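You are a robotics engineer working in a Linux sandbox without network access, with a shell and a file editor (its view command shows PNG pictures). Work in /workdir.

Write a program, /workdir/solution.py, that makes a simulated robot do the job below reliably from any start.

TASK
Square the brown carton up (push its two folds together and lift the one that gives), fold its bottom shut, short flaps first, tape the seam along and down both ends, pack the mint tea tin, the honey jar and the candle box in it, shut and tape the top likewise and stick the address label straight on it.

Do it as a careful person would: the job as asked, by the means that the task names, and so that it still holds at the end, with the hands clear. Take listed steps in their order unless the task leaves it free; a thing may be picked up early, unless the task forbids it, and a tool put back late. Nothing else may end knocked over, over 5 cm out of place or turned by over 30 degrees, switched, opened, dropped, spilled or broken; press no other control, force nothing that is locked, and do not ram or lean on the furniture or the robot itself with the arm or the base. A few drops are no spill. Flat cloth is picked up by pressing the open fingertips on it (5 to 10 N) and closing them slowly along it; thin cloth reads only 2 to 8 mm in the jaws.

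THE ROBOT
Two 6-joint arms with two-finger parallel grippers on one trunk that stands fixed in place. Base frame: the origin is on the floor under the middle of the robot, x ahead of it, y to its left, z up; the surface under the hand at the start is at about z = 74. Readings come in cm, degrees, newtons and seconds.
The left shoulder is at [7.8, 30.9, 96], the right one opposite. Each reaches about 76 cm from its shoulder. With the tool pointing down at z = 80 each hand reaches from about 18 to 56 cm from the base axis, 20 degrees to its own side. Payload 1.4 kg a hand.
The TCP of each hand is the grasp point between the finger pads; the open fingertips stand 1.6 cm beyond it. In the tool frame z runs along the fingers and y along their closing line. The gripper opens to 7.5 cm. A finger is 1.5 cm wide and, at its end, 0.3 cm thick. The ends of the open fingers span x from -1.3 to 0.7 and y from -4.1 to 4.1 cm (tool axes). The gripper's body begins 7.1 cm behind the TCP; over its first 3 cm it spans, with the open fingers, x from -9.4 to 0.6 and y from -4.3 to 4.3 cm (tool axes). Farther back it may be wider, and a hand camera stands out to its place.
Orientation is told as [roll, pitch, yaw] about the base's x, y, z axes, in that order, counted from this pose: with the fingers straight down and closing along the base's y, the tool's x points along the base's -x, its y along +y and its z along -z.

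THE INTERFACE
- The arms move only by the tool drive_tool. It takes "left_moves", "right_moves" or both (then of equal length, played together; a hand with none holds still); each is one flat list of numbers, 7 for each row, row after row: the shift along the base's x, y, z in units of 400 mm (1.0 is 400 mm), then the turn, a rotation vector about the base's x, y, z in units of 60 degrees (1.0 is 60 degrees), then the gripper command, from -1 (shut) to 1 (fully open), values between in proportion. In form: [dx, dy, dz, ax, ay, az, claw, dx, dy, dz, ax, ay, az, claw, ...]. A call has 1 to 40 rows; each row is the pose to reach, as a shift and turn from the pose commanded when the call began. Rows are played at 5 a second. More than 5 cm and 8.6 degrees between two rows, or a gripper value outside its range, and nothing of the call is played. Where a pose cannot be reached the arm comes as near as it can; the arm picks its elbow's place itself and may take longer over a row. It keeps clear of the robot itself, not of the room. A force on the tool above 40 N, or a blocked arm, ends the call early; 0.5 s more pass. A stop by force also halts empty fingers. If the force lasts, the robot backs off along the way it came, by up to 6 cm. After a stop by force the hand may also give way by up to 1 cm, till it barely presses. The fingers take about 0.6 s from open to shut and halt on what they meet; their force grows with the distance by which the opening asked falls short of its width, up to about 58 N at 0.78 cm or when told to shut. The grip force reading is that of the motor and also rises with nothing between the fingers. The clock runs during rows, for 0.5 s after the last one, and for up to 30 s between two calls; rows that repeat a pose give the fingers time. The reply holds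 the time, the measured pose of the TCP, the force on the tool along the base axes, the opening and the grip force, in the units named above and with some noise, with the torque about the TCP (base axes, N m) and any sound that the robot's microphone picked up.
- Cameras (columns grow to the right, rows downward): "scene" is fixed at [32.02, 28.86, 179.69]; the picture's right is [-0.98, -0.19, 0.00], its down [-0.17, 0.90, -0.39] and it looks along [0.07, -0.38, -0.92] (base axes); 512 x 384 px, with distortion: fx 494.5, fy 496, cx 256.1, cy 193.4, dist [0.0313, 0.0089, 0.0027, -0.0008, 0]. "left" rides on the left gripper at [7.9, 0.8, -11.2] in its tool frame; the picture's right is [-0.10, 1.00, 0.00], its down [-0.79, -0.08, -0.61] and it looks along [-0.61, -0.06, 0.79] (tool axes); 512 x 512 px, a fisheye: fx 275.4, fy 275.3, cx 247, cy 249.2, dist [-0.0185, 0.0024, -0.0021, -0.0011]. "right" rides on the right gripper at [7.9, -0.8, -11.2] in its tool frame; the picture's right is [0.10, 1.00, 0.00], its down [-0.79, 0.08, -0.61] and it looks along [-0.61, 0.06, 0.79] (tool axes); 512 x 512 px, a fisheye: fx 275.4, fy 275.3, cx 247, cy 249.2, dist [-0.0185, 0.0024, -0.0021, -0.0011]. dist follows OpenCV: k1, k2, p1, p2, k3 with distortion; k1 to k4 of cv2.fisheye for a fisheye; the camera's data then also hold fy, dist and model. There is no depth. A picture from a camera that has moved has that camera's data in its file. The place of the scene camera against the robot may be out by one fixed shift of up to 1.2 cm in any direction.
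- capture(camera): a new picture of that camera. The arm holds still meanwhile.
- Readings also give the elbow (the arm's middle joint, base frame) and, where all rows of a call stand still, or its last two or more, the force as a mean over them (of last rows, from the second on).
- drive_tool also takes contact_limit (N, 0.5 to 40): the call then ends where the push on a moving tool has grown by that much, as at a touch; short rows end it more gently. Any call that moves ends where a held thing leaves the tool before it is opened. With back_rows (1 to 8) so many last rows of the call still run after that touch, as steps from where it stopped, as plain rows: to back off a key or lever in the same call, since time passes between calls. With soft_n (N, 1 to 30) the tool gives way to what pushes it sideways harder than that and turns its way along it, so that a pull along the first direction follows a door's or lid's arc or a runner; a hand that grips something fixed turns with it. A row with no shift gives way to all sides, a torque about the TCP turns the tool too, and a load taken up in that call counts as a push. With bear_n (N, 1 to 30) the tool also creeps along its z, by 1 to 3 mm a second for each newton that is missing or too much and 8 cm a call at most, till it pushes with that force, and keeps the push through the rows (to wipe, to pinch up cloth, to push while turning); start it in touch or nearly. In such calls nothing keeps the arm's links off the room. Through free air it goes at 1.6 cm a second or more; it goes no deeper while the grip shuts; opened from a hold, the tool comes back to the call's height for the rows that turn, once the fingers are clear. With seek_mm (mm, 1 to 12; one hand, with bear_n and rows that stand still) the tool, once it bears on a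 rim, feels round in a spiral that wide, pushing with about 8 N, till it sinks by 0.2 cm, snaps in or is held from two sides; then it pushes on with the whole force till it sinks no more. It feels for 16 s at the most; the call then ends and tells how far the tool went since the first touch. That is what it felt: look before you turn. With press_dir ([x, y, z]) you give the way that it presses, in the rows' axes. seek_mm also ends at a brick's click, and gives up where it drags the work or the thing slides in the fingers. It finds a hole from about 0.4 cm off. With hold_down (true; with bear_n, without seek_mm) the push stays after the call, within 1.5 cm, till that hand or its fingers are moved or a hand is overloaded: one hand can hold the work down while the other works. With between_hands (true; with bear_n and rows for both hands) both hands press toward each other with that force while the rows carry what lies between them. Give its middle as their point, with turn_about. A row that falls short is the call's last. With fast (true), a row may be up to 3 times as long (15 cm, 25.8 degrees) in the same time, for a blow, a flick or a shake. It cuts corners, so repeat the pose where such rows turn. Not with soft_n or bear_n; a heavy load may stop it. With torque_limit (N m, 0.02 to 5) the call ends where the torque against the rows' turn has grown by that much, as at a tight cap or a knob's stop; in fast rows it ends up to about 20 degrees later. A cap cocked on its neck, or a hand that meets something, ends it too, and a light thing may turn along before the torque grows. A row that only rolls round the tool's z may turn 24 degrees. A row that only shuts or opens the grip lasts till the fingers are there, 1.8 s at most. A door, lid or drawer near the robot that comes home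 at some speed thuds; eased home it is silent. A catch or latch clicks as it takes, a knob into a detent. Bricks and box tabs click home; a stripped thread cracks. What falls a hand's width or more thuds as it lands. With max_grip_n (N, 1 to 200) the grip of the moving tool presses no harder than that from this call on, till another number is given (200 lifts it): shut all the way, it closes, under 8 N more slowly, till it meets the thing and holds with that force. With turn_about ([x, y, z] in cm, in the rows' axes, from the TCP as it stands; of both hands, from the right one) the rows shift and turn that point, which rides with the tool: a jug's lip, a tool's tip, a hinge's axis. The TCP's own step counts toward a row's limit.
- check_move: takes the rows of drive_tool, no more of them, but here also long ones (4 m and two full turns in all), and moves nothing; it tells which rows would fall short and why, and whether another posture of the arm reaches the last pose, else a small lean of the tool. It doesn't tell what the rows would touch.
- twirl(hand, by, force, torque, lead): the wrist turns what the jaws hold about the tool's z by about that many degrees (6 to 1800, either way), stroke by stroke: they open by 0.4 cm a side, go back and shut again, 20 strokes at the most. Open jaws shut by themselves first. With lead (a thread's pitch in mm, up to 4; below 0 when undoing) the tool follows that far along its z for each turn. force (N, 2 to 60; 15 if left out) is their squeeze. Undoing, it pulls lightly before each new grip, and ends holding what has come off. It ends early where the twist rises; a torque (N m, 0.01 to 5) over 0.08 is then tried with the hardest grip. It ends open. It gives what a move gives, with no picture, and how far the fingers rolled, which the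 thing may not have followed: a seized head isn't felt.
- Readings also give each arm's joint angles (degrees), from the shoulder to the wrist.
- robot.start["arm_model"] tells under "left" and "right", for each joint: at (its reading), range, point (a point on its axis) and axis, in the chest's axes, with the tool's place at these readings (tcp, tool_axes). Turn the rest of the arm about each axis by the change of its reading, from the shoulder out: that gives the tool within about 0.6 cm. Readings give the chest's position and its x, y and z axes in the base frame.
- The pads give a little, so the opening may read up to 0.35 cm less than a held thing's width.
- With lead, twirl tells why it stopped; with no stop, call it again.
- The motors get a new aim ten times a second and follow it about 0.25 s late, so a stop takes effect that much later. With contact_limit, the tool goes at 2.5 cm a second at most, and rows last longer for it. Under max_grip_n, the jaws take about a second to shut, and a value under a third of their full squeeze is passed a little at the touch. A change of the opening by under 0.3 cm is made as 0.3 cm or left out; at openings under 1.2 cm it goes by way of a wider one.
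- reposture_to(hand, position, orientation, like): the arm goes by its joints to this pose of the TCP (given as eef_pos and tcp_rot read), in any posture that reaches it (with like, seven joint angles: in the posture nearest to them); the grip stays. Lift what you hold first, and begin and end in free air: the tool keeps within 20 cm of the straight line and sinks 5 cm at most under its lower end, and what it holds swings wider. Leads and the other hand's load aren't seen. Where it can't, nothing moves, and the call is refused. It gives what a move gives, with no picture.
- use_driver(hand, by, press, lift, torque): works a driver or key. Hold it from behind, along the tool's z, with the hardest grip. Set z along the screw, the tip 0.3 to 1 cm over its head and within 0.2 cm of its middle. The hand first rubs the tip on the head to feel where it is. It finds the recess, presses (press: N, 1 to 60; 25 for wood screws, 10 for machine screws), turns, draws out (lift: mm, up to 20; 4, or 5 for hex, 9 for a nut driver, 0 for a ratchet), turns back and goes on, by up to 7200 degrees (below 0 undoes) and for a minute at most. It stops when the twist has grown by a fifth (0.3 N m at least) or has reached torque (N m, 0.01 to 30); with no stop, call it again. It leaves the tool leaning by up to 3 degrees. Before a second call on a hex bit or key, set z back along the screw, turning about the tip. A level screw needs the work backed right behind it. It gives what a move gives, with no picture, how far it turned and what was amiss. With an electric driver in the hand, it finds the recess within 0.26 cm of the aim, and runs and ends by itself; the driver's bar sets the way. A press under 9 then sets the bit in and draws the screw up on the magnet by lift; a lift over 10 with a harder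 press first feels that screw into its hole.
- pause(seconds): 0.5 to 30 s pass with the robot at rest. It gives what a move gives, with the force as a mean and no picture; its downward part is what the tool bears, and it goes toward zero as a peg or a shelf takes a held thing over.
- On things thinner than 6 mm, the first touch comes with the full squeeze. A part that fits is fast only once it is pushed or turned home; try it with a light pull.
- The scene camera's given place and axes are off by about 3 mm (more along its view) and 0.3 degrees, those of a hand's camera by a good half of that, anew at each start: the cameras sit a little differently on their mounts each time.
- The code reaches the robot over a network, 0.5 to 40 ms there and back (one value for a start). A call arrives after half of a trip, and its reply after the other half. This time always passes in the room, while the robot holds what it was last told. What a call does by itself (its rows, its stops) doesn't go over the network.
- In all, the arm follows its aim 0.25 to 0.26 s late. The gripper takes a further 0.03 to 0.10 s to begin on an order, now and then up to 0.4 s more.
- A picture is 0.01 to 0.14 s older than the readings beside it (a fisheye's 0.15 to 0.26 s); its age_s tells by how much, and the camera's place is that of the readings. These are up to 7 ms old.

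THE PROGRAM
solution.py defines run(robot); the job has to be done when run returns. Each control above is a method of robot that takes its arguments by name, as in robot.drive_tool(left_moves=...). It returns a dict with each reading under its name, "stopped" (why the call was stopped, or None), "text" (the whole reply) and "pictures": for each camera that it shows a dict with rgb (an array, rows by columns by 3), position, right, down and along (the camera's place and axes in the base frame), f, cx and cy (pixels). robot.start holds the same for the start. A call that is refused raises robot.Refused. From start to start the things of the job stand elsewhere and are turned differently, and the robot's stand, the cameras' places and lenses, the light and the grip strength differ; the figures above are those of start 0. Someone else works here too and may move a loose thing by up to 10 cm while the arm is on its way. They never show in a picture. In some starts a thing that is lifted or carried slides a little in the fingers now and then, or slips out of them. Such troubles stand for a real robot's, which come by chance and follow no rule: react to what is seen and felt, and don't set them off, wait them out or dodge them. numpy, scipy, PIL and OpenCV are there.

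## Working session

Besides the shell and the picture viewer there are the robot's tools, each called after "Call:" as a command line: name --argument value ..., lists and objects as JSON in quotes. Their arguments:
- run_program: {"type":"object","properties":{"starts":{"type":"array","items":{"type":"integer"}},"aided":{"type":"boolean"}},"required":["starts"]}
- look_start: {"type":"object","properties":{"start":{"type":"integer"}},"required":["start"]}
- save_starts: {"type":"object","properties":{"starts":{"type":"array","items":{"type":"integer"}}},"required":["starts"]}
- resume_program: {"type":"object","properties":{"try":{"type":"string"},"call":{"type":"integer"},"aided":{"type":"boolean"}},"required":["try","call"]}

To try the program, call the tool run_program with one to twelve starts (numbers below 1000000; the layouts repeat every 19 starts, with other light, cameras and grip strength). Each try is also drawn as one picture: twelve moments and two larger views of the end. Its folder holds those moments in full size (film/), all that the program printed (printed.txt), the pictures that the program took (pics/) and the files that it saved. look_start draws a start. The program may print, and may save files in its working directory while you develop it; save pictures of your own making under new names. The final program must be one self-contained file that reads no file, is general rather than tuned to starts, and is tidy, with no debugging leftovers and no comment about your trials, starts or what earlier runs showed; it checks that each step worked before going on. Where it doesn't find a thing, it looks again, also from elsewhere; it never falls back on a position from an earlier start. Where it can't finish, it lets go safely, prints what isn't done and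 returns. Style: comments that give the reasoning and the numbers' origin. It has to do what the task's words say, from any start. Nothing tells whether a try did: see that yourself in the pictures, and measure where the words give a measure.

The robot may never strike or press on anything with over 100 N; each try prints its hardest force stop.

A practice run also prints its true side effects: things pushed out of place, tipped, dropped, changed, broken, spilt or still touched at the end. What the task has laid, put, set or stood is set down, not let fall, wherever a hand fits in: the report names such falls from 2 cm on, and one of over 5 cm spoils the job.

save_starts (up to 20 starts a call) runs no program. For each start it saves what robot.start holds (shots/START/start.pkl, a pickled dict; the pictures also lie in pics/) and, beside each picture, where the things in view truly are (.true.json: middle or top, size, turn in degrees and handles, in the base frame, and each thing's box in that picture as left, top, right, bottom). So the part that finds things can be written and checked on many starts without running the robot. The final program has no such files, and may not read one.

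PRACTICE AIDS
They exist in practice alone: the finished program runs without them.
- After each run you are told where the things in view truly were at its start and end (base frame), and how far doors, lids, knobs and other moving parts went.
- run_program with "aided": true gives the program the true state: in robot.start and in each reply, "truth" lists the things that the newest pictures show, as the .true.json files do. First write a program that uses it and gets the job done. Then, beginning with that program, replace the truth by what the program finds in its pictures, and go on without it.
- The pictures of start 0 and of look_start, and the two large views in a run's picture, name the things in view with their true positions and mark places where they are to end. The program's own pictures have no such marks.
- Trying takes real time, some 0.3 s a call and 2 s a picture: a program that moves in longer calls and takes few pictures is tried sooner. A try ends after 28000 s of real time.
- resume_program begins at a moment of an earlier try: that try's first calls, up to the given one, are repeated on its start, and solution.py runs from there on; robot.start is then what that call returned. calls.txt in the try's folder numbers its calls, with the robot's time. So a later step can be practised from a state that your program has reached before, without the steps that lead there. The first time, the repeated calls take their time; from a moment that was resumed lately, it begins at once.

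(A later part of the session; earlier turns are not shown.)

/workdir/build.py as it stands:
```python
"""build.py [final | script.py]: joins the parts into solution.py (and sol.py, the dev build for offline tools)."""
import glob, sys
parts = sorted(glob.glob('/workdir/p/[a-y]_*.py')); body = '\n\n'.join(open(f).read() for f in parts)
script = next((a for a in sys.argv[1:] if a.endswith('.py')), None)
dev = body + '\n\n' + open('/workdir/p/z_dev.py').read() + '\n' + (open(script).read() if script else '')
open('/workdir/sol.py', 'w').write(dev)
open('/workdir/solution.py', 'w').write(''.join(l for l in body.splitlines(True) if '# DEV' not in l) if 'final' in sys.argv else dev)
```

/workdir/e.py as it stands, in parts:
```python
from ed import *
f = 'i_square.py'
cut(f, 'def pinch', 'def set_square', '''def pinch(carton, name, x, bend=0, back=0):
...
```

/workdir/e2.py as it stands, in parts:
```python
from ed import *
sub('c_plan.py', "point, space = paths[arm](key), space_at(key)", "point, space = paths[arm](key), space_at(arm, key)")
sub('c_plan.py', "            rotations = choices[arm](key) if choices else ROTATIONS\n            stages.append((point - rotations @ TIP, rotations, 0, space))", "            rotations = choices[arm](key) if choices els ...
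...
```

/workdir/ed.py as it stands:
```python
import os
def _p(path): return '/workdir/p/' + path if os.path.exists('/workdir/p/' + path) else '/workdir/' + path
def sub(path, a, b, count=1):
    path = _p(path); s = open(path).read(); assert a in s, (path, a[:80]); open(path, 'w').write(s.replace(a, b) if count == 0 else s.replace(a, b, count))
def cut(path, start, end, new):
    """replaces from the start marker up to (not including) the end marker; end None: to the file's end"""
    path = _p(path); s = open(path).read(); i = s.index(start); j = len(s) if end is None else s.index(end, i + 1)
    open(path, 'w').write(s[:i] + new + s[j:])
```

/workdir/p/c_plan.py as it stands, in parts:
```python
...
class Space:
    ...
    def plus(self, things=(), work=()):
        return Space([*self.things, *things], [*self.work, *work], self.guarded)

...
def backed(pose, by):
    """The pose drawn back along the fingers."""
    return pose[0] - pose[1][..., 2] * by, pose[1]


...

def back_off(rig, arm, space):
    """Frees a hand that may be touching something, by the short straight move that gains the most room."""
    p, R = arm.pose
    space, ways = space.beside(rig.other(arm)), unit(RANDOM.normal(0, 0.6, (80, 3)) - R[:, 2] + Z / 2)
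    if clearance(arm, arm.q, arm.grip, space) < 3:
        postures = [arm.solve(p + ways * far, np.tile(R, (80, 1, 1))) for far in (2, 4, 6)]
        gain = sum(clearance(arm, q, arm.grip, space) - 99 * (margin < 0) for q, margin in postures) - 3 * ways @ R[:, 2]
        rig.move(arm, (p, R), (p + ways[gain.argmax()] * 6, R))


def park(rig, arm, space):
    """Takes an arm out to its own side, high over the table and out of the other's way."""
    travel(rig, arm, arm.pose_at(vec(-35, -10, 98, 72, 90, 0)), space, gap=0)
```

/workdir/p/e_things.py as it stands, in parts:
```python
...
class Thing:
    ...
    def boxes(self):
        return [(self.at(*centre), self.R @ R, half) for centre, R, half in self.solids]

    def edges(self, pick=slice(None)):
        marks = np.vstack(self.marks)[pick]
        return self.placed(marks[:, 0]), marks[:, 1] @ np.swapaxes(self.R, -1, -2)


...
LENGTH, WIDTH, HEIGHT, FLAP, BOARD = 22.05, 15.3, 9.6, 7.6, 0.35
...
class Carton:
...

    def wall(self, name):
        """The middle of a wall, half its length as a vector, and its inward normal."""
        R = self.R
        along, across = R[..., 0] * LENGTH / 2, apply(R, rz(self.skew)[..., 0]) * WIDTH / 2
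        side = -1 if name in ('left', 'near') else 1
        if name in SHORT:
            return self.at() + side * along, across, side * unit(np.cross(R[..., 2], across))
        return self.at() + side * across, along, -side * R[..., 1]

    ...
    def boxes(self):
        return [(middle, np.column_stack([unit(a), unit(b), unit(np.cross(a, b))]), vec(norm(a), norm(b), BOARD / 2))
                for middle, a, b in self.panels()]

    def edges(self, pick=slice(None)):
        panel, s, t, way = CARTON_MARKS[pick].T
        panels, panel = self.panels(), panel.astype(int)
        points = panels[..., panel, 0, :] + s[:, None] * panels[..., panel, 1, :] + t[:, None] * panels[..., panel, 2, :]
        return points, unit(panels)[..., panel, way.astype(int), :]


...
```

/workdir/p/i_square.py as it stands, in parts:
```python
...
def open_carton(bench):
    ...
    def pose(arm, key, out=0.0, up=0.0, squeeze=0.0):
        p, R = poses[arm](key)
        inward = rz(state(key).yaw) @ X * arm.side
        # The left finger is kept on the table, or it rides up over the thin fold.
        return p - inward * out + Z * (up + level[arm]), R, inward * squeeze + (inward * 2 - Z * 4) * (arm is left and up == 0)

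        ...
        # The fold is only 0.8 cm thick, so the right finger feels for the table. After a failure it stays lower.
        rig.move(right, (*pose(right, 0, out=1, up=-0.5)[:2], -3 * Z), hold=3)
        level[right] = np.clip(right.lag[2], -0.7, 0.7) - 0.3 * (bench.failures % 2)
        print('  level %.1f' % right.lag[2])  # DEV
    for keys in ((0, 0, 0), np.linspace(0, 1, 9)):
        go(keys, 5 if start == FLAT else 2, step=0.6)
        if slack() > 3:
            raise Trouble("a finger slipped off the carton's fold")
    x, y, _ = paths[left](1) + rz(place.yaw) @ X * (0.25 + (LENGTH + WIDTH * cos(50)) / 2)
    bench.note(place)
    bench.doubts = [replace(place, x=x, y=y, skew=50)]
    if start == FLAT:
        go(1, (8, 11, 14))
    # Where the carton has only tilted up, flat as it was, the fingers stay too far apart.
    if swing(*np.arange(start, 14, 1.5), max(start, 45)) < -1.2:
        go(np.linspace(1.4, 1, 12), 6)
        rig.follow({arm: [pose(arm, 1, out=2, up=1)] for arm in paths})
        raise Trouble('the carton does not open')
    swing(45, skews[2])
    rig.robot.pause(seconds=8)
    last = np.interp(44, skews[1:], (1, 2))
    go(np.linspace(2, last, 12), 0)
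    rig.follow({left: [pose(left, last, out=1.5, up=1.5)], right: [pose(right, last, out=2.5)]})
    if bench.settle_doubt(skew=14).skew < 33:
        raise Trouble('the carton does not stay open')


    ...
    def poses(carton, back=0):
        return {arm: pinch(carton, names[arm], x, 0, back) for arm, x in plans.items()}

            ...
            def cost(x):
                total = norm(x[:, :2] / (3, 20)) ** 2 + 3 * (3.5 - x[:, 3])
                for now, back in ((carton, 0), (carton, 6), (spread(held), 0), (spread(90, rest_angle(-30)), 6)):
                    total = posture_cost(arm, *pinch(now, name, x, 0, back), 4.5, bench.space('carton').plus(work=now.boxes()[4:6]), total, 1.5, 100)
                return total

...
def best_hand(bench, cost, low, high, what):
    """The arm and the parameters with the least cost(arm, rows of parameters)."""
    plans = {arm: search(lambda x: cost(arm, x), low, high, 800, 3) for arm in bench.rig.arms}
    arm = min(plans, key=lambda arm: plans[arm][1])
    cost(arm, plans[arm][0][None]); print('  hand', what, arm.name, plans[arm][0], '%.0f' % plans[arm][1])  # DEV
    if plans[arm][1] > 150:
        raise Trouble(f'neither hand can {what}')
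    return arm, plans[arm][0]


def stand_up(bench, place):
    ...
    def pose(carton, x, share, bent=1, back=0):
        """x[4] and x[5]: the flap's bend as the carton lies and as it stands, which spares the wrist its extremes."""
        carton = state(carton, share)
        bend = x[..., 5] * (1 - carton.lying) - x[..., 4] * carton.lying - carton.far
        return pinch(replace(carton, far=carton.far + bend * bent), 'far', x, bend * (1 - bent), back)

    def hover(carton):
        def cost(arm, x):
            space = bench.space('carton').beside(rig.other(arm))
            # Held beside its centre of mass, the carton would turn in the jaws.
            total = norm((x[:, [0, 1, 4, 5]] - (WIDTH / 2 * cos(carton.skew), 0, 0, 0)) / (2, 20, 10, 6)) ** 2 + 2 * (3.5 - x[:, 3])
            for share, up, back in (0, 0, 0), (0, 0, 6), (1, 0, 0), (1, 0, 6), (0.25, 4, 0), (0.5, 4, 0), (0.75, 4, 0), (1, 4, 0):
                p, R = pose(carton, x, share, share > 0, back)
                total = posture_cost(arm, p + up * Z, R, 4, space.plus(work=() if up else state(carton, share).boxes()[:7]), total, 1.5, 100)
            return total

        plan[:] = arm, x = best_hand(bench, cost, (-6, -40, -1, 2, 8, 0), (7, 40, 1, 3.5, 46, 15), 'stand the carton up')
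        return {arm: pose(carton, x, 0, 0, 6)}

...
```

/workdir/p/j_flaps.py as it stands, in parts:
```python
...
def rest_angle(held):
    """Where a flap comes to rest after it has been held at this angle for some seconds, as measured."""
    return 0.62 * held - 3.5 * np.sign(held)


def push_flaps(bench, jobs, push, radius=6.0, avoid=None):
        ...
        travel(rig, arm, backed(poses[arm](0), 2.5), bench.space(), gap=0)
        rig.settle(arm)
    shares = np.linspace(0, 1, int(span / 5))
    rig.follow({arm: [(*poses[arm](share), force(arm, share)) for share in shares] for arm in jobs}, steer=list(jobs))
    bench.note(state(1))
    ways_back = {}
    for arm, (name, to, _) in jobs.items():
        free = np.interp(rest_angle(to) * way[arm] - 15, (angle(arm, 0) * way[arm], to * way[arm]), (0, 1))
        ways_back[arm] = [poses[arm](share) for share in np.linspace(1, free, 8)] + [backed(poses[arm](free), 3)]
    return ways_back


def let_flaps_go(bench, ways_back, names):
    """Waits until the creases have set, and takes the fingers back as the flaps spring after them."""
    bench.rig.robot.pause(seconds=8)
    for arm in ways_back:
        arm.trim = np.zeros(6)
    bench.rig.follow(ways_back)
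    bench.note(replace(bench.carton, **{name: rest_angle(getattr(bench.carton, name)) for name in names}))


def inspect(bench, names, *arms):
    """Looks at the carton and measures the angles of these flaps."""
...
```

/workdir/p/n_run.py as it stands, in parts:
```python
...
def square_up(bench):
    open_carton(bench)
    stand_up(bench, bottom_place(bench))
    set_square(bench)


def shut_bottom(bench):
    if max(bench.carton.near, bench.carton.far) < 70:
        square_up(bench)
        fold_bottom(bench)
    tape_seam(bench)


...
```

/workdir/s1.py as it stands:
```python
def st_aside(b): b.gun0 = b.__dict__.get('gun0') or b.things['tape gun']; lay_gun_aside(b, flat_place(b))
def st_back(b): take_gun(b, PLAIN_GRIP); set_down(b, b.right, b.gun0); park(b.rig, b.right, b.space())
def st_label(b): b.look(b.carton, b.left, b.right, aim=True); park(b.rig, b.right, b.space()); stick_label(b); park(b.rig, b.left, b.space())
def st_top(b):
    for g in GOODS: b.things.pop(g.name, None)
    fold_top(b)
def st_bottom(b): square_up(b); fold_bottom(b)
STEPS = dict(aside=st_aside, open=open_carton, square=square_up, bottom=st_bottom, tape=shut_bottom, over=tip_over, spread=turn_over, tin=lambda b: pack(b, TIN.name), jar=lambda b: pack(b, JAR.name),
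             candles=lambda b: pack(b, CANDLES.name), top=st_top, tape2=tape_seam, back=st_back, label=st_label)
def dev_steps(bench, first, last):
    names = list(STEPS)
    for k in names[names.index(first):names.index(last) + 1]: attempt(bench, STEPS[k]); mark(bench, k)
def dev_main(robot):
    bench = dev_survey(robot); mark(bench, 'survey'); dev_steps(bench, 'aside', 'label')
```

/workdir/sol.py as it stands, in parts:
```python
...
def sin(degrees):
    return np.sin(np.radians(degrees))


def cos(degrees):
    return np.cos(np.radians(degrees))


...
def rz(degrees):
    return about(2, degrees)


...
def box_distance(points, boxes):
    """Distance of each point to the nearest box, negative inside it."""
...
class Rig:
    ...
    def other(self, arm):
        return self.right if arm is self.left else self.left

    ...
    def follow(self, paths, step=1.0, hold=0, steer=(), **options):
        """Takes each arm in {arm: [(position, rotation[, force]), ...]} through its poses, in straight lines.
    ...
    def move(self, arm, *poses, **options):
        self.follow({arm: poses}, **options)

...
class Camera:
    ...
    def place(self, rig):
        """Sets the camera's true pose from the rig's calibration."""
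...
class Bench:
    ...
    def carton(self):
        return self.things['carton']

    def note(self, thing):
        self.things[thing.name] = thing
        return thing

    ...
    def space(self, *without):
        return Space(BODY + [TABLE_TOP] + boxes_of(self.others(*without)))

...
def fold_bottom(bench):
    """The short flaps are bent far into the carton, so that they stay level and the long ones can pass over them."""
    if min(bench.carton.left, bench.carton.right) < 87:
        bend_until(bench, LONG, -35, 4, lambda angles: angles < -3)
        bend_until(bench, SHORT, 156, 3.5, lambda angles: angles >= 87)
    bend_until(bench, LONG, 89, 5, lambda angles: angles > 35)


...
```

```bash
cd /workdir && python3 - <<'E'
from ed import *
sub('i_square.py', "(-6, -40, -1, 2, 8, 0), (7, 40, 1, 3.5, 46, 15)", "(-6, -75, -1, 2, 0, 0), (7, 75, 1, 3.5, 46, 15)")
sub('i_square.py', "/ (2, 20, 10, 6))", "/ (2, 25, 10, 6))")
sub('i_square.py', "low, high, 800, 3) for arm in bench.rig.arms}", "low, high, 2500, 4) for arm in bench.rig.arms}")
sub('i_square.py', "    cost(arm, plans[arm][0][None]); print('  hand', what, arm.name, plans[arm][0], '%.0f' % plans[arm][1])  # DEV", "    cost(arm, plans[arm][0][None]); print('  hand', what, arm.name, plans[arm][0], '(%.0f) %.0f' % (plans[bench.rig.other(arm)][1], plans[arm][1]))  # DEV")
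E
python3 build.py s1.py; (python3 t2.py 7 15 4 14 0 square -v > a.txt &  python3 t2.py 6 17 12 8 18 square -v > b.txt; wait); grep -h "stand the" a.txt b.txt | cut -c1-230
```

```text
      m 44 c -1.8      m 43 c -3.3      m 32 c 1.0      m 17 c 6.8      m 35 c 3.4      m 16 c 6.6      m 8 c 9.7      m 23 c 11.8  hand stand the carton up left [ 5.9 48.1  0.1  3.5 17.3  3.1] (372) 314
  !! RETRY neither hand can stand the carton up ['square_up', 'stand_up', 'approach', 'hover', 'best_hand']
      m 43 c -1.8      m 43 c -3.1      m 37 c 0.6      m 23 c 7.3      m 38 c 4.0      m 21 c 7.5      m 15 c 11.0      m 28 c 12.2  hand stand the carton up left [ 6.2 48.4  0.4  3.5 17.2  0.1] (394) 308
  !! RETRY neither hand can stand the carton up ['square_up', 'stand_up', 'approach', 'hover', 'best_hand']
      m 44 c -2.0      m 41 c -3.4      m 31 c 0.8      m 14 c 7.4      m 34 c 2.9      m 13 c 6.7      m 4 c 9.7      m 21 c 11.8  hand stand the carton up left [ 6.4 46.6  0.4  3.3 16.9  2.8] (454) 339
  !! RETRY neither hand can stand the carton up ['square_up', 'stand_up', 'approach', 'hover', 'best_hand']
      m 46 c -1.8      m 40 c -3.3      m 41 c 0.4      m 27 c 7.6      m 39 c 3.2      m 25 c 7.6      m 21 c 10.8      m 32 c 10.8  hand stand the carton up left [ 6.9 44.7  0.1  3.5 17.9  3.8] (399) 318
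  !! RETRY neither hand can stand the carton up ['square_up', 'stand_up', 'approach', 'hover', 'best_hand']
!! neither hand can stand the carton up ['attempt', 'attempt', 'square_up', 'stand_up', 'approach', 'hover', 'best_hand']
      m 12 c -0.6      m 11 c -0.1      m 24 c -0.6      m 11 c 1.3      m 34 c 12.4      m 40 c 13.6      m 25 c 11.6      m 16 c 11.8  hand stand the carton up right [ 3.4 35.9 -0.3  3.5 27.9  0.7] (115) 114
      m 49 c -0.6      m 52 c -1.8      m 33 c 1.3      m 19 c 6.0      m 33 c 7.7      m 15 c 8.2      m 9 c 11.0      m 24 c 11.8  hand stand the carton up left [ 5.2 50.   0.6  3.4 24.5  4. ] (264) 148
      m 11 c -0.7      m 12 c -0.5      m 21 c -0.6      m 8 c 2.1      m 36 c 12.1      m 34 c 13.3      m 20 c 10.9      m 12 c 10.6  hand stand the carton up right [ 3.9 29.  -0.3  3.4 31.9  2.8] (183) 133
      m 8 c -0.8      m 6 c 0.6      m 24 c -0.6      m 11 c 2.6      m 33 c 12.3      m 40 c 13.4      m 25 c 11.1      m 15 c 11.2  hand stand the carton up right [ 3.9 25.3 -0.1  3.5 29.7  3.6] (167) 105
      m 15 c -0.8      m 11 c 0.4      m 26 c -0.5      m 13 c 1.1      m 34 c 12.9      m 41 c 12.2      m 27 c 10.6      m 17 c 11.0  hand stand the carton up right [ 3.7 38.  -0.1  3.2 26.7  3.4] (120) 105
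      m 38 c -0.4      m 41 c -0.7      m 21 c 1.4      m 1 c 6.4      m 45 c 10.7      m 23 c 11.7      m 5 c 11.5      m 10 c 11.5  hand stand the carton up left [ 5.2 50.3  0.6  3.3 20.2  0. ] (92) 90
      m 8 c 1.1      m 11 c -0.1      m 15 c 1.1      m 1 c 6.9      m 37 c 12.5      m 33 c 13.3      m 17 c 12.5      m 6 c 13.0  hand stand the carton up right [ 4.4 -1.4 -0.1  3.5 34.1  2.2] (172) 42
      m 6 c -0.8      m 8 c -0.3      m 23 c -0.6      m 9 c 3.1      m 32 c 11.3      m 38 c 14.0      m 24 c 12.0      m 14 c 11.5  hand stand the carton up right [ 3.8 22.4 -0.7  3.5 29.4  3.5] (266) 126
      m 35 c -0.5      m 39 c -0.9      m 29 c 1.8      m 12 c 6.9      m 54 c 9.5      m 29 c 10.5      m 13 c 11.5      m 19 c 11.5  hand stand the carton up left [ 5.3 46.3  0.   3.4 22.3  0.9] (137) 95
```

```bash
cd /workdir && python3 - <<'E'
from ed import *
sub('i_square.py', "(-6, -75, -1, 2, 0, 0), (7, 75, 1, 3.5, 46, 15)", "(-6, -50, -1, 2.4, 5, 0), (7, 50, 1, 3.5, 48, 15)")
sub('i_square.py', "/ (2, 25, 10, 6))", "/ (2, 25, 14, 6))")
sub('i_square.py', "low, high, 2500, 4) for arm in bench.rig.arms}", "low, high, 700, 4) for arm in bench.rig.arms}")
sub('i_square.py', "boxes()[:7]), total, 1.5, 100)", "boxes()[:7]), total, 1.5)")
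sub('i_square.py', '''    x, y, _ = paths[left](1) + rz(place.yaw) @ X * (0.25 + (LENGTH + WIDTH * cos(50)) / 2)
    bench.note(place)
    bench.doubts = [replace(place, x=x, y=y, skew=50)]
''', '''    opened = bench.note(place).slid((WIDTH * cos(50) - WIDTH * cos(start)) / 2)
    bench.doubts = [opened := replace(opened, skew=50)]
''')
sub('i_square.py', '''    rig.follow({left: [pose(left, last, out=1.5, up=1.5)], right: [pose(right, last, out=2.5)]})
''', '''    rig.move(left, pose(left, last, out=1.5, up=1.5))
    park(rig, left, bench.space('carton').plus(opened.boxes()))
    # Right before the shoulder its flap is hard to reach, so it is pushed into the room that the left hand has left.
    far = 0
    while opened.slid(-far).y < -21 and box_distance(opened.slid(-far).edges()[0], things.things).min() > 3.5:
        far += 1
    bench.doubts = [opened.slid(-far)]
    rig.move(right, pose(right, last, out=-far), pose(right, last, out=3 - far))
''')
sub('e_things.py', "    def wall(self, name):", '''    def slid(self, u):
        return replace(self, x=self.x + u * cos(self.yaw), y=self.y + u * sin(self.yaw))

    def wall(self, name):''')
sub('i_square.py', "opened = bench.note(place).slid((WIDTH * cos(50) - WIDTH * cos(start)) / 2)\n    bench.doubts = [opened := replace(opened, skew=50)]", "opened = replace(bench.note(place), skew=50).slid(WIDTH / 2 * (cos(50) - cos(start)))\n    bench.doubts = [opened]")
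# ways back must be reachable
sub('j_flaps.py', " + [backed(poses[arm](free), 3)]", "")
sub('j_flaps.py', '''    bench.note(replace(bench.carton, **{name: rest_angle(getattr(bench.carton, name)) for name in names}))
''', '''    bench.note(replace(bench.carton, **{name: rest_angle(getattr(bench.carton, name)) for name in names}))
    for arm in ways_back:
        back_off(bench.rig, arm, bench.space(), 3)
''')
sub('c_plan.py', "def back_off(rig, arm, space):", "def back_off(rig, arm, space, far=6):")
sub('c_plan.py', "ways * far, np.tile(R, (80, 1, 1))) for far in (2, 4, 6)]", "ways * far * share, np.tile(R, (80, 1, 1))) for share in (0.3, 0.6, 1)]")
sub('c_plan.py', "ways[gain.argmax()] * 6, R)", "ways[gain.argmax()] * far, R)")
E
python3 build.py s1.py; (python3 t2.py 7 15 4 14 0 9 bottom -v > a.txt &  python3 t2.py 6 17 12 8 18 11 bottom -v > b.txt; wait); grep -h "stand the\|!!" a.txt b.txt | cut -c1-230
```

```text
      m 2 c 0.2      m 8 c 0.4      m 22 c 1.3      m 8 c 8.0      m 42 c 12.8      m 28 c 13.7      m 18 c 14.1      m 13 c 13.7  hand stand the carton up right [-0.7 11.1  0.4  3.2 48.   4.1] (126) 52
      m 48 c 2.3      m 52 c 1.4      m 33 c 1.6      m 18 c 6.4      m 47 c 9.5      m 25 c 10.4      m 14 c 12.1      m 24 c 12.4  hand stand the carton up left [ 5.1 47.4  0.4  3.5 35.2  1.9] (13) 10
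      m 59 c 2.4      m 64 c 1.4      m 30 c 1.3      m 14 c 6.3      m 43 c 9.5      m 22 c 11.3      m 11 c 11.3      m 21 c 11.6  hand stand the carton up left [ 5.3 49.2  0.8  3.5 43.6  2.1] (21) 14
      m 10 c 1.3      m 7 c 1.5      m 26 c 1.3      m 15 c 3.6      m 40 c 14.1      m 32 c 13.0      m 23 c 11.6      m 19 c 11.8  hand stand the carton up right [-2.4 33.7 -0.6  3.1 48.   2.4] (37) 30
      m 9 c 1.4      m 8 c 2.2      m 16 c 1.4      m 8 c 7.0      m 41 c 13.9      m 30 c 13.7      m 19 c 12.0      m 12 c 12.2  hand stand the carton up right [ 3.8 -1.3 -0.2  3.5 43.2  7.3] (13) 12
      m 66 c 2.5      m 66 c 1.1      m 39 c 1.3      m 26 c 6.7      m 43 c 8.9      m 27 c 9.8      m 21 c 10.9      m 31 c 11.0  hand stand the carton up left [ 6.1 45.4  0.5  3.5 48.   7.5] (19) 19
      m 23 c 3.0      m 9 c 8.2      m 23 c 3.0      m 10 c 8.3      m 15 c 13.8      m 14 c 13.9      m 14 c 13.8      m 14 c 13.7  hand stand the carton up right [-0.   9.   0.1  3.5  5.   6.6] (4) 2
      m 48 c 2.3      m 50 c 1.5      m 30 c 1.7      m 14 c 6.2      m 45 c 10.3      m 22 c 11.5      m 8 c 11.3      m 20 c 11.8  hand stand the carton up left [ 5.  47.9  0.7  3.4 31.7  3.2] (12) 10
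      m 9 c 2.6      m 7 c 2.0      m 23 c 4.3      m 10 c 9.0      m 24 c 14.4      m 31 c 12.5      m 21 c 12.4      m 14 c 14.1  hand stand the carton up right [ 5.1 20.4  0.8  3.5 45.1  4.8] (13) 13
      m 14 c 1.6      m 17 c 1.2      m 13 c 1.6      m 7 c 7.1      m 44 c 12.9      m 31 c 13.5      m 18 c 12.6      m 12 c 12.8  hand stand the carton up right [ 3.7 -2.  -0.7  3.5 44.5  6.5] (13) 13
      m 11 c 1.6      m 13 c 1.2      m 14 c 1.6      m 9 c 7.1      m 40 c 13.4      m 29 c 14.0      m 18 c 12.7      m 13 c 12.5  hand stand the carton up right [ 4.2 -2.2 -0.3  3.4 48.   7.5] (16) 15
      m 48 c 2.4      m 53 c 1.5      m 30 c 1.7      m 13 c 6.3      m 49 c 9.5      m 26 c 11.0      m 12 c 11.4      m 20 c 11.6  hand stand the carton up left [ 4.9 47.8  0.3  3.4 34.3  1.8] (13) 10
      m 13 c 1.5      m 15 c 1.4      m 12 c 1.7      m 8 c 7.4      m 42 c 13.6      m 29 c 14.2      m 18 c 12.4      m 12 c 12.4  hand stand the carton up right [ 4.4 -5.  -0.1  3.5 46.5  5.3] (17) 13
```

```bash
cd /workdir && python3 - <<'E'
from ed import *
sub('n_run.py', '''    if max(bench.carton.near, bench.carton.far) < 70:
        square_up(bench)
        fold_bottom(bench)
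''', '''    if max(bench.carton.near, bench.carton.far) < 70:
        if bench.failures:
            square_up(bench)
        fold_bottom(bench)
''')
sub('s1.py', "def st_bottom(b): square_up(b); fold_bottom(b)", "def st_bottom(b): b.failures and square_up(b); fold_bottom(b)")
E
python3 build.py s1.py; python3 t2.py 3 | cut -c1-300
```

```text
3 40s  @40,-25,-95(1) @35,-58,10(3) asid| @40,-25,-95(1) 11/4 open| @36,-21,-58(0) 9 7 1 squa| 35/30 bott| 1 3 tape| 1 over| @44,-15,-79(7) 4 0/1 spre| 19 tin| 8 jar| 36 cand| 43/2 top| 1 tape| back| 2 102 1 labe|
```

Call:
run_program --starts '[0,4,5,7,12,18]' --aided true

```text
start 0: the program ran to its end; ended at 280 s after 146 calls; force stops 0; side effects: none; picture: runs/092_start0/film.png
truly, at the start (base frame, cm): brown carton middle [40.9, -18.6, 74.2], turned -93.0 degrees; mint tea tin middle [34.6, 16.5, 78.0], turned -92.0 degrees; brown carton inside top [36.7, -18.4, 81.8], turned -93.0 degrees; honey jar middle [34.4, 9.1, 77.8], turned -92.0 degrees; candle box middle [34.1, 1.7, 77.1], turned -2.0 degrees; address label middle [53.9, 17.1, 81.5], turned -107.0 degrees; brown carton back bottom flap middle [31.4, -33.1, 75.1], turned to 0.0 degrees (shut 90.0, open 0.0); brown carton front bottom flap middle [32.3, -18.1, 74.2], turned to 0.0 degrees (shut 90.0, open 0.0); brown carton left bottom flap middle [32.9, -14.7, 74.8], turned to 0.0 degrees (shut 90.0, open 0.0); brown carton back wall middle [40.0, -33.6, 75.1], turned to 178.0 degrees (shut 90.0, open 0.0); brown carton left wall middle [41.1, -15.1, 74.8], turned to 2.0 degrees (shut 90.0, open 0.0); brown carton back top flap middle [48.7, -34.1, 75.1], turned to 0.0 degrees (shut 90.0, open 0.0); brown carton front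 top flap middle [49.5, -19.1, 74.2], turned to 0.0 degrees (shut 90.0, open 0.0); brown carton left top flap middle [49.3, -15.6, 74.8], turned to 0.0 degrees (shut 90.0, open 0.0); red tape gun middle [44.3, -52.2, 76.9], turned -7.0 degrees; gift tray middle [34.4, 9.1, 74.7], turned -92.0 degrees
truly, at the end (base frame, cm): brown carton middle [29.1, -18.9, 86.4], turned -61.0 degrees; mint tea tin middle [34.6, 16.5, 78.0], turned -92.0 degrees; brown carton inside top [35.8, -15.2, 90.6], turned -61.0 degrees; honey jar middle [34.4, 9.1, 77.8], turned -92.0 degrees; candle box middle [34.1, 1.7, 77.1], turned -2.0 degrees; address label middle [53.9, 17.1, 81.5], turned -107.0 degrees; brown carton back bottom flap middle [43.7, -23.3, 95.0], turned to 1.3 degrees (shut 90.0, open 0.0); brown carton front bottom flap middle [29.2, -18.9, 95.0], turned to 0.4 degrees (shut 90.0, open 0.0); brown carton right bottom flap middle [41.8, -30.9, 94.6], turned to -0.0 degrees (shut 90.0, open 0.0); brown carton left bottom flap middle [31.1, -11.3, 94.6], turned to -0.0 degrees (shut 90.0, open 0.0); brown carton back wall middle [43.8, -23.3, 86.4], turned to 136.9 degrees (shut 90.0, open 0.0); brown carton right wall middle [41.8, -30.9, 86.4], turned to 43.1 degrees (shut 90.0, open 0.0); brown carton left wall middle [31.1, -11.3, 86.4], turned to 43.1 degrees (shut 90.0, open 0.0); brown carton front top flap middle [29.2, -18.9, 77.8], turned to 0.9 degrees (shut 90.0, open 0.0); brown carton back top flap middle [43.8, -23.3, 77.8], turned to 0.0 degrees (shut 90.0, open 0.0); brown carton right top flap middle [41.8, -30.8, 78.2], turned to 0.9 degrees (shut 90.0, open 0.0)
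truly, parts that move: brown carton back bottom flap turns from 90 (shut) to 0 (open) degrees: 0 at the start, -9.9 to 1.4 on the way, 1.3 at the end; brown carton front bottom flap turns from 90 (shut) to 0 (open) degrees: 0 at the start, 0 to 0.4 on the way, 0.4 at the end; brown carton left bottom flap turns from 90 (shut) to 0 (open) degrees: 0 at the start, 0 to 0 on the way, -0 at the end; brown carton back wall turns from 90 (shut) to 0 (open) degrees: 178 at the start, 74.6 to 178 on the way, 136.9 at the end; brown carton left wall turns from 90 (shut) to 0 (open) degrees: 2 at the start, 2 to 105.4 on the way, 43.1 at the end; brown carton back top flap turns from 90 (shut) to 0 (open) degrees: 0 at the start, 0 to 0 on the way, 0 at the end; brown carton front top flap turns from 90 (shut) to 0 (open) degrees: 0 at the start, 0 to 2.9 on the way, 0.9 at the end; brown carton left top flap turns from 90 (shut) to 0 (open) degrees: 0 at the start, -1.8 to 0 on the way, -1.4 at the end
EXC
wall 341 cpu 22

start 4: the program ran to its end; ended at 297 s after 154 calls; force stops 0; side effects: none; picture: runs/092_start4/film.png
truly, at the start (base frame, cm): brown carton middle [39.3, -21.0, 74.2], turned -99.0 degrees; mint tea tin middle [34.9, 15.4, 78.0], turned -81.0 degrees; brown carton inside top [35.1, -20.4, 81.8], turned -99.0 degrees; honey jar middle [36.0, 8.1, 77.8], turned -81.0 degrees; candle box middle [37.1, 0.8, 77.1], turned 9.0 degrees; address label middle [54.2, 9.6, 81.5], turned -85.0 degrees; brown carton left bottom flap middle [31.7, -16.2, 74.8], turned to 0.0 degrees (shut 90.0, open 0.0); brown carton front bottom flap middle [30.7, -19.6, 74.2], turned to 0.0 degrees (shut 90.0, open 0.0); brown carton left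 wall middle [39.8, -17.6, 74.8], turned to 2.0 degrees (shut 90.0, open 0.0); brown carton back bottom flap middle [28.4, -34.4, 75.1], turned to 0.0 degrees (shut 90.0, open 0.0); brown carton back wall middle [36.9, -35.8, 75.1], turned to 178.0 degrees (shut 90.0, open 0.0); brown carton left top flap middle [48.0, -18.9, 74.8], turned to 0.0 degrees (shut 90.0, open 0.0); brown carton front top flap middle [47.8, -22.4, 74.2], turned to 0.0 degrees (shut 90.0, open 0.0); brown carton back top flap middle [45.4, -37.2, 75.1], turned to 0.0 degrees (shut 90.0, open 0.0); gift tray middle [36.0, 8.1, 74.7], turned -81.0 degrees
truly, at the end (base frame, cm): brown carton middle [31.2, -13.8, 86.4], turned -78.0 degrees; mint tea tin middle [34.9, 15.4, 78.0], turned -81.0 degrees; brown carton inside top [38.7, -12.2, 90.6], turned -78.0 degrees; honey jar middle [36.0, 8.1, 77.8], turned -81.0 degrees; candle box middle [37.1, 0.8, 77.1], turned 9.0 degrees; address label middle [54.2, 9.6, 81.5], turned -85.0 degrees; brown carton front bottom flap middle [31.2, -13.8, 95.0], turned to 0.0 degrees (shut 90.0, open 0.0); brown carton back bottom flap middle [42.9, -23.6, 95.0], turned to 1.4 degrees (shut 90.0, open 0.0); brown carton left bottom flap middle [34.9, -7.8, 94.6], turned to 0.0 degrees (shut 90.0, open 0.0); brown carton right bottom flap middle [39.3, -29.6, 94.6], turned to -0.0 degrees (shut 90.0, open 0.0); brown carton back wall middle [43.0, -23.6, 86.4], turned to 142.9 degrees (shut 90.0, open 0.0); brown carton left wall middle [34.9, -7.8, 86.4], turned to 37.1 degrees (shut 90.0, open 0.0); brown carton right wall middle [39.3, -29.6, 86.4], turned to 37.1 degrees (shut 90.0, open 0.0); brown carton back top flap middle [43.0, -23.6, 77.8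], turned to 0.0 degrees (shut 90.0, open 0.0); brown carton front top flap middle [31.3, -13.8, 77.8], turned to 1.5 degrees (shut 90.0, open 0.0); brown carton left top flap middle [34.9, -7.8, 78.2], turned to -0.1 degrees (shut 90.0, open 0.0)
truly, parts that move: brown carton left bottom flap turns from 90 (shut) to 0 (open) degrees: 0 at the start, 0 to 0 on the way, 0 at the end; brown carton front bottom flap turns from 90 (shut) to 0 (open) degrees: 0 at the start, 0 to 0 on the way, 0 at the end; brown carton left wall turns from 90 (shut) to 0 (open) degrees: 2 at the start, 2 to 104.1 on the way, 37.1 at the end; brown carton back bottom flap turns from 90 (shut) to 0 (open) degrees: 0 at the start, -9.4 to 2.5 on the way, 1.4 at the end; brown carton back wall turns from 90 (shut) to 0 (open) degrees: 178 at the start, 75.9 to 178 on the way, 142.9 at the end; brown carton left top flap turns from 90 (shut) to 0 (open) degrees: 0 at the start, -2.6 to 0.8 on the way, -0.1 at the end; brown carton front top flap turns from 90 (shut) to 0 (open) degrees: 0 at the start, 0 to 3.4 on the way, 1.5 at the end; brown carton back top flap turns from 90 (shut) to 0 (open) degrees: 0 at the start, -0.1 to 0 on the way, 0 at the end
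EXC
wall 357 cpu 24

start 5: the program ran to its end; ended at 1020 s after 512 calls; force stops 0; side effects: none; picture: runs/092_start5/film.png
truly, at the start (base frame, cm): brown carton middle [43.8, -11.3, 74.2], turned -76.0 degrees; mint tea tin middle [36.4, 19.0, 78.0], turned 79.0 degrees; brown carton inside top [39.8, -12.3, 81.8], turned -76.0 degrees; honey jar middle [37.8, 26.3, 77.8], turned 79.0 degrees; candle box middle [39.2, 33.6, 77.1], turned 169.0 degrees; address label middle [54.4, 15.8, 81.5], turned -74.0 degrees; brown carton left bottom flap middle [35.0, -9.9, 74.8], turned to 0.0 degrees (shut 90.0, open 0.0); brown carton front bottom flap middle [35.5, -13.4, 74.2], turned to 0.0 degrees (shut 90.0, open 0.0); brown carton left wall middle [43.0, -7.9, 74.8], turned to 2.0 degrees (shut 90.0, open 0.0); brown carton left top flap middle [51.0, -6.0, 74.8], turned to 0.0 degrees (shut 90.0, open 0.0); brown carton back bottom flap middle [39.0, -27.9, 75.1], turned to 0.0 degrees (shut 90.0, open 0.0); brown carton front top flap middle [52.2, -9.3, 74.2], turned to 0.0 degrees (shut 90.0, open 0.0); brown carton back wall middle [47.4, -25.9, 75.1], turned to 178.0 degrees (shut 90.0, open 0.0); gift tray middle [37.8, 26.3, 74.7], turned 79.0 degrees; brown carton back top flap middle [55.8, -23.8, 75.1], turned to 0.0 degrees (shut 90.0, open 0.0); label feeder middle [56.9, 16.5, 77.7], turned -74.0 degrees
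truly, at the end (base frame, cm): brown carton middle [20.7, -32.2, 85.9], turned -78.0 degrees; mint tea tin middle [36.4, 19.0, 78.0], turned 79.0 degrees; brown carton inside top [28.0, -30.6, 90.4], turned -78.0 degrees; honey jar middle [37.8, 26.3, 77.8], turned 79.0 degrees; candle box middle [39.2, 33.6, 77.1], turned 169.0 degrees; address label middle [54.4, 15.8, 81.5], turned -74.0 degrees; brown carton front bottom flap middle [22.9, -31.7, 93.6], turned to 42.6 degrees (shut 90.0, open 0.0); brown carton right bottom flap middle [29.5, -37.6, 90.3], turned to 94.9 degrees (shut 90.0, open 0.0); brown carton back bottom flap middle [34.6, -28.6, 95.0], turned to 10.1 degrees (shut 90.0, open 0.0); brown carton right wall middle [30.6, -41.2, 86.3], turned to 91.7 degrees (shut 90.0, open 0.0); brown carton left bottom flap middle [26.5, -23.1, 90.6], turned to 89.0 degrees (shut 90.0, open 0.0); brown carton back wall middle [35.6, -28.4, 86.5], turned to 88.3 degrees (shut 90.0, open 0.0); brown carton left wall middle [25.7, -19.4, 86.1], turned to 91.7 degrees (shut 90.0, open 0.0); brown carton front top flap middle [21.1, -32.2, 77.3], turned to 0.8 degrees (shut 90.0, open 0.0); brown carton right top flap middle [30.9, -41.2, 78.0], turned to 0.7 degrees (shut 90.0, open 0.0); brown carton back top flap middle [36.0, -28.4, 77.9], turned to -0.7 degrees (shut 90.0, open 0.0)
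truly, parts that move: brown carton left bottom flap turns from 90 (shut) to 0 (open) degrees: 0 at the start, 0 to 148.2 on the way, 89 at the end; brown carton front bottom flap turns from 90 (shut) to 0 (open) degrees: 0 at the start, -29.8 to 77.7 on the way, 42.6 at the end; brown carton left wall turns from 90 (shut) to 0 (open) degrees: 2 at the start, 2 to 135 on the way, 91.7 at the end; brown carton left top flap turns from 90 (shut) to 0 (open) degrees: 0 at the start, -5 to 0 on the way, -0.6 at the end; brown carton back bottom flap turns from 90 (shut) to 0 (open) degrees: 0 at the start, -28 to 24.5 on the way, 10.1 at the end; brown carton front top flap turns from 90 (shut) to 0 (open) degrees: 0 at the start, 0 to 4.4 on the way, 0.8 at the end; brown carton back wall turns from 90 (shut) to 0 (open) degrees: 178 at the start, 45 to 178 on the way, 88.3 at the end; brown carton back top flap turns from 90 (shut) to 0 (open) degrees: 0 at the start, -1 to 1.8 on the way, -0.7 at the end
EXC
wall 1289 cpu 87

start 7: the program ran to its end; ended at 399 s after 183 calls; force stops 0; side effects: parcel front bottom is still touched; picture: runs/092_start7/film.png
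truly, at the start (base frame, cm): brown carton middle [29.7, -19.0, 74.2], turned -93.0 degrees; mint tea tin middle [31.7, 10.4, 78.0], turned 114.0 degrees; brown carton inside top [25.5, -18.7, 81.8], turned -93.0 degrees; honey jar middle [28.8, 17.1, 77.8], turned 114.0 degrees; candle box middle [25.8, 23.9, 77.1], turned -156.0 degrees; address label middle [44.7, 3.8, 81.5], turned -92.0 degrees; gift tray middle [28.8, 17.1, 74.7], turned 114.0 degrees; brown carton left wall middle [29.9, -15.5, 74.8], turned to 2.0 degrees (shut 90.0, open 0.0); brown carton left bottom flap middle [21.7, -15.0, 74.8], turned to 0.0 degrees (shut 90.0, open 0.0); brown carton left top flap middle [38.2, -15.9, 74.8], turned to 0.0 degrees (shut 90.0, open 0.0); label feeder middle [47.2, 3.7, 77.7], turned -92.0 degrees; brown carton front bottom flap middle [21.1, -18.5, 74.2], turned to 0.0 degrees (shut 90.0, open 0.0); brown carton front top flap middle [38.4, -19.5, 74.2], turned to 0.0 degrees (shut 90.0, open 0.0); brown carton back wall middle [28.9, -33.9, 75.1], turned to 178.0 degrees (shut 90.0, open 0.0); brown carton back bottom flap middle [20.3, -33.4, 75.1], turned to 0.0 degrees (shut 90.0, open 0.0); brown carton back top flap middle [37.5, -34.4, 75.1], turned to 0.0 degrees (shut 90.0, open 0.0)
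truly, at the end (base frame, cm): brown carton middle [30.6, -13.5, 87.0], turned -81.0 degrees; mint tea tin middle [31.7, 10.4, 78.0], turned 114.0 degrees; brown carton inside top [38.4, -12.3, 90.7], turned -81.0 degrees; honey jar middle [28.8, 17.1, 77.8], turned 114.0 degrees; candle box middle [25.8, 23.9, 77.1], turned -156.0 degrees; address label middle [44.7, 3.8, 81.5], turned -92.0 degrees; brown carton back bottom flap middle [41.9, -24.2, 95.0], turned to 1.0 degrees (shut 90.0, open 0.0); brown carton front bottom flap middle [31.2, -13.4, 95.6], turned to 0.5 degrees (shut 90.0, open 0.0); brown carton right bottom flap middle [38.0, -29.9, 94.9], turned to -1.2 degrees (shut 90.0, open 0.0); brown carton back wall middle [41.3, -24.3, 86.4], turned to 145.1 degrees (shut 90.0, open 0.0); brown carton left bottom flap middle [35.0, -7.8, 94.9], turned to -0.1 degrees (shut 90.0, open 0.0); brown carton right wall middle [37.5, -29.9, 86.7], turned to 34.9 degrees (shut 90.0, open 0.0); brown carton left wall middle [34.4, -7.9, 86.7], turned to 34.9 degrees (shut 90.0, open 0.0); brown carton back top flap middle [40.7, -24.4, 77.8], turned to -0.3 degrees (shut 90.0, open 0.0); brown carton front top flap middle [30.1, -13.6, 78.4], turned to 1.4 degrees (shut 90.0, open 0.0); brown carton right top flap middle [37.0, -29.9, 78.5], turned to 1.0 degrees (shut 90.0, open 0.0)
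truly, parts that move: brown carton left wall turns from 90 (shut) to 0 (open) degrees: 2 at the start, 2 to 104.4 on the way, 34.9 at the end; brown carton left bottom flap turns from 90 (shut) to 0 (open) degrees: 0 at the start, -0.1 to 0 on the way, -0.1 at the end; brown carton left top flap turns from 90 (shut) to 0 (open) degrees: 0 at the start, -1.4 to 0 on the way, -1.4 at the end; brown carton front bottom flap turns from 90 (shut) to 0 (open) degrees: 0 at the start, 0 to 0.5 on the way, 0.5 at the end; brown carton front top flap turns from 90 (shut) to 0 (open) degrees: 0 at the start, 0 to 2.8 on the way, 1.4 at the end; brown carton back wall turns from 90 (shut) to 0 (open) degrees: 178 at the start, 75.6 to 178 on the way, 145.1 at the end; brown carton back bottom flap turns from 90 (shut) to 0 (open) degrees: 0 at the start, -12.6 to 6.3 on the way, 1 at the end; brown carton back top flap turns from 90 (shut) to 0 (open) degrees: 0 at the start, -0.6 to 0 on the way, -0.3 at the end
EXC
wall 464 cpu 28

start 12: the program ran to its end; ended at 305 s after 150 calls; force stops 0; side effects: none; picture: runs/092_start12/film.png
truly, at the start (base frame, cm): brown carton middle [35.8, -4.8, 74.2], turned -92.0 degrees; mint tea tin middle [32.3, 28.3, 78.0], turned -75.0 degrees; brown carton inside top [31.6, -4.6, 81.8], turned -92.0 degrees; honey jar middle [34.3, 21.2, 77.8], turned -75.0 degrees; candle box middle [36.2, 14.1, 77.1], turned 15.0 degrees; address label middle [49.5, 25.7, 81.5], turned -84.0 degrees; gift tray middle [34.3, 21.2, 74.7], turned -75.0 degrees; brown carton front bottom flap middle [27.1, -4.4, 74.2], turned to 0.0 degrees (shut 90.0, open 0.0); brown carton left bottom flap middle [27.7, -1.0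, 74.8], turned to 0.0 degrees (shut 90.0, open 0.0); brown carton back bottom flap middle [26.6, -19.4, 75.1], turned to 0.0 degrees (shut 90.0, open 0.0); brown carton left wall middle [35.9, -1.3, 74.8], turned to 2.0 degrees (shut 90.0, open 0.0); label feeder middle [52.1, 26.0, 77.7], turned -84.0 degrees; brown carton back wall middle [35.2, -19.8, 75.1], turned to 178.0 degrees (shut 90.0, open 0.0); brown carton left top flap middle [44.1, -1.6, 74.8], turned to 0.0 degrees (shut 90.0, open 0.0); brown carton front top flap middle [44.4, -5.1, 74.2], turned to 0.0 degrees (shut 90.0, open 0.0); brown carton back top flap middle [43.8, -20.1, 75.1], turned to 0.0 degrees (shut 90.0, open 0.0)
truly, at the end (base frame, cm): brown carton middle [31.2, -17.7, 86.4], turned -58.0 degrees; mint tea tin middle [32.3, 28.3, 78.0], turned -75.0 degrees; brown carton inside top [37.7, -13.7, 90.6], turned -58.0 degrees; honey jar middle [34.3, 21.2, 77.8], turned -75.0 degrees; candle box middle [36.2, 14.1, 77.1], turned 15.0 degrees; address label middle [49.5, 25.7, 81.5], turned -84.0 degrees; brown carton back bottom flap middle [45.8, -22.1, 95.0], turned to 0.7 degrees (shut 90.0, open 0.0); brown carton front bottom flap middle [31.2, -17.7, 95.0], turned to 0.4 degrees (shut 90.0, open 0.0); brown carton right bottom flap middle [44.3, -29.5, 94.6], turned to -0.8 degrees (shut 90.0, open 0.0); brown carton left bottom flap middle [32.7, -10.4, 94.6], turned to -0.0 degrees (shut 90.0, open 0.0); brown carton back wall middle [45.8, -22.1, 86.4], turned to 139.9 degrees (shut 90.0, open 0.0); brown carton right wall middle [44.3, -29.4, 86.4], turned to 40.1 degrees (shut 90.0, open 0.0); brown carton left wall middle [32.7, -10.4, 86.4], turned to 40.1 degrees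 (shut 90.0, open 0.0); brown carton back top flap middle [45.8, -22.1, 77.8], turned to -0.2 degrees (shut 90.0, open 0.0); brown carton front top flap middle [31.3, -17.7, 77.8], turned to 1.5 degrees (shut 90.0, open 0.0); brown carton right top flap middle [44.3, -29.3, 78.2], turned to 1.0 degrees (shut 90.0, open 0.0)
truly, parts that move: brown carton front bottom flap turns from 90 (shut) to 0 (open) degrees: 0 at the start, 0 to 0.5 on the way, 0.4 at the end; brown carton left bottom flap turns from 90 (shut) to 0 (open) degrees: 0 at the start, 0 to 0 on the way, -0 at the end; brown carton back bottom flap turns from 90 (shut) to 0 (open) degrees: 0 at the start, -13.6 to 9.7 on the way, 0.7 at the end; brown carton left wall turns from 90 (shut) to 0 (open) degrees: 2 at the start, 2 to 103.6 on the way, 40.1 at the end; brown carton back wall turns from 90 (shut) to 0 (open) degrees: 178 at the start, 76.4 to 178 on the way, 139.9 at the end; brown carton left top flap turns from 90 (shut) to 0 (open) degrees: 0 at the start, -2.3 to 1.1 on the way, -1.4 at the end; brown carton front top flap turns from 90 (shut) to 0 (open) degrees: 0 at the start, 0 to 4.7 on the way, 1.5 at the end; brown carton back top flap turns from 90 (shut) to 0 (open) degrees: 0 at the start, -0.7 to 0 on the way, -0.2 at the end
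EXC
wall 363 cpu 23

start 18: the program ran to its end; ended at 297 s after 149 calls; force stops 0; side effects: none; picture: runs/092_start18/film.png
truly, at the start (base frame, cm): brown carton middle [40.7, -8.1, 74.2], turned -85.0 degrees; mint tea tin middle [31.5, 24.4, 78.0], turned -90.0 degrees; brown carton inside top [36.5, -8.5, 81.8], turned -85.0 degrees; honey jar middle [31.5, 17.0, 77.8], turned -90.0 degrees; candle box middle [31.5, 9.6, 77.1], turned 0.0 degrees; address label middle [49.4, 17.0, 81.5], turned -90.0 degrees; brown carton front bottom flap middle [32.1, -8.8, 74.2], turned to 0.0 degrees (shut 90.0, open 0.0); brown carton left bottom flap middle [32.2, -5.3, 74.8], turned to 0.0 degrees (shut 90.0, open 0.0); brown carton left wall middle [40.4, -4.6, 74.8], turned to 2.0 degrees (shut 90.0, open 0.0); brown carton back bottom flap middle [33.3, -23.8, 75.1], turned to 0.0 degrees (shut 90.0, open 0.0); brown carton back wall middle [41.9, -23.1, 75.1], turned to 178.0 degrees (shut 90.0, open 0.0); brown carton left top flap middle [48.7, -4.0, 74.8], turned to 0.0 degrees (shut 90.0, open 0.0); brown carton front top flap middle [49.3, -7.4, 74.2], turned to 0.0 degrees (shut 90.0, open 0.0); brown carton back top flap middle [50.5, -22.4, 75.1], turned to 0.0 degrees (shut 90.0, open 0.0); gift tray middle [31.5, 17.0, 74.7], turned -90.0 degrees; leaflet middle [69.0, -15.0, 87.3], turned -90.0 degrees
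truly, at the end (base frame, cm): brown carton middle [30.7, -19.1, 86.4], turned -57.0 degrees; mint tea tin middle [31.5, 24.4, 78.0], turned -90.0 degrees; brown carton inside top [37.1, -15.0, 90.6], turned -57.0 degrees; honey jar middle [31.5, 17.0, 77.8], turned -90.0 degrees; candle box middle [31.5, 9.6, 77.1], turned 0.0 degrees; address label middle [49.4, 17.0, 81.5], turned -90.0 degrees; brown carton front bottom flap middle [30.7, -19.1, 95.0], turned to 0.0 degrees (shut 90.0, open 0.0); brown carton back bottom flap middle [45.0, -24.1, 95.0], turned to 1.3 degrees (shut 90.0, open 0.0); brown carton left bottom flap middle [32.0, -12.1, 94.6], turned to 0.0 degrees (shut 90.0, open 0.0); brown carton right bottom flap middle [43.7, -31.1, 94.6], turned to -0.5 degrees (shut 90.0, open 0.0); brown carton back wall middle [45.0, -24.1, 86.4], turned to 142.9 degrees (shut 90.0, open 0.0); brown carton left wall middle [32.0, -12.1, 86.4], turned to 37.1 degrees (shut 90.0, open 0.0); brown carton right wall middle [43.7, -31.1, 86.4], turned to 37.1 degrees (shut 90.0, open 0.0); brown carton front top flap middle [30.7, -19.1, 77.8], turned to 1.3 degrees (shut 90.0, open 0.0); brown carton back top flap middle [45.1, -24.1, 77.8], turned to -0.6 degrees (shut 90.0, open 0.0); brown carton left top flap middle [32.0, -12.1, 78.2], turned to -1.4 degrees (shut 90.0, open 0.0)
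truly, parts that move: brown carton front bottom flap turns from 90 (shut) to 0 (open) degrees: 0 at the start, 0 to 0 on the way, 0 at the end; brown carton left bottom flap turns from 90 (shut) to 0 (open) degrees: 0 at the start, 0 to 0 on the way, 0 at the end; brown carton left wall turns from 90 (shut) to 0 (open) degrees: 2 at the start, 2 to 105.8 on the way, 37.1 at the end; brown carton back bottom flap turns from 90 (shut) to 0 (open) degrees: 0 at the start, -12.7 to 2.9 on the way, 1.3 at the end; brown carton back wall turns from 90 (shut) to 0 (open) degrees: 178 at the start, 74.2 to 178 on the way, 142.9 at the end; brown carton left top flap turns from 90 (shut) to 0 (open) degrees: 0 at the start, -1.4 to 0 on the way, -1.4 at the end; brown carton front top flap turns from 90 (shut) to 0 (open) degrees: 0 at the start, 0 to 2.4 on the way, 1.3 at the end; brown carton back top flap turns from 90 (shut) to 0 (open) degrees: 0 at the start, -0.6 to 0 on the way, -0.6 at the end
EXC
wall 360 cpu 23
```

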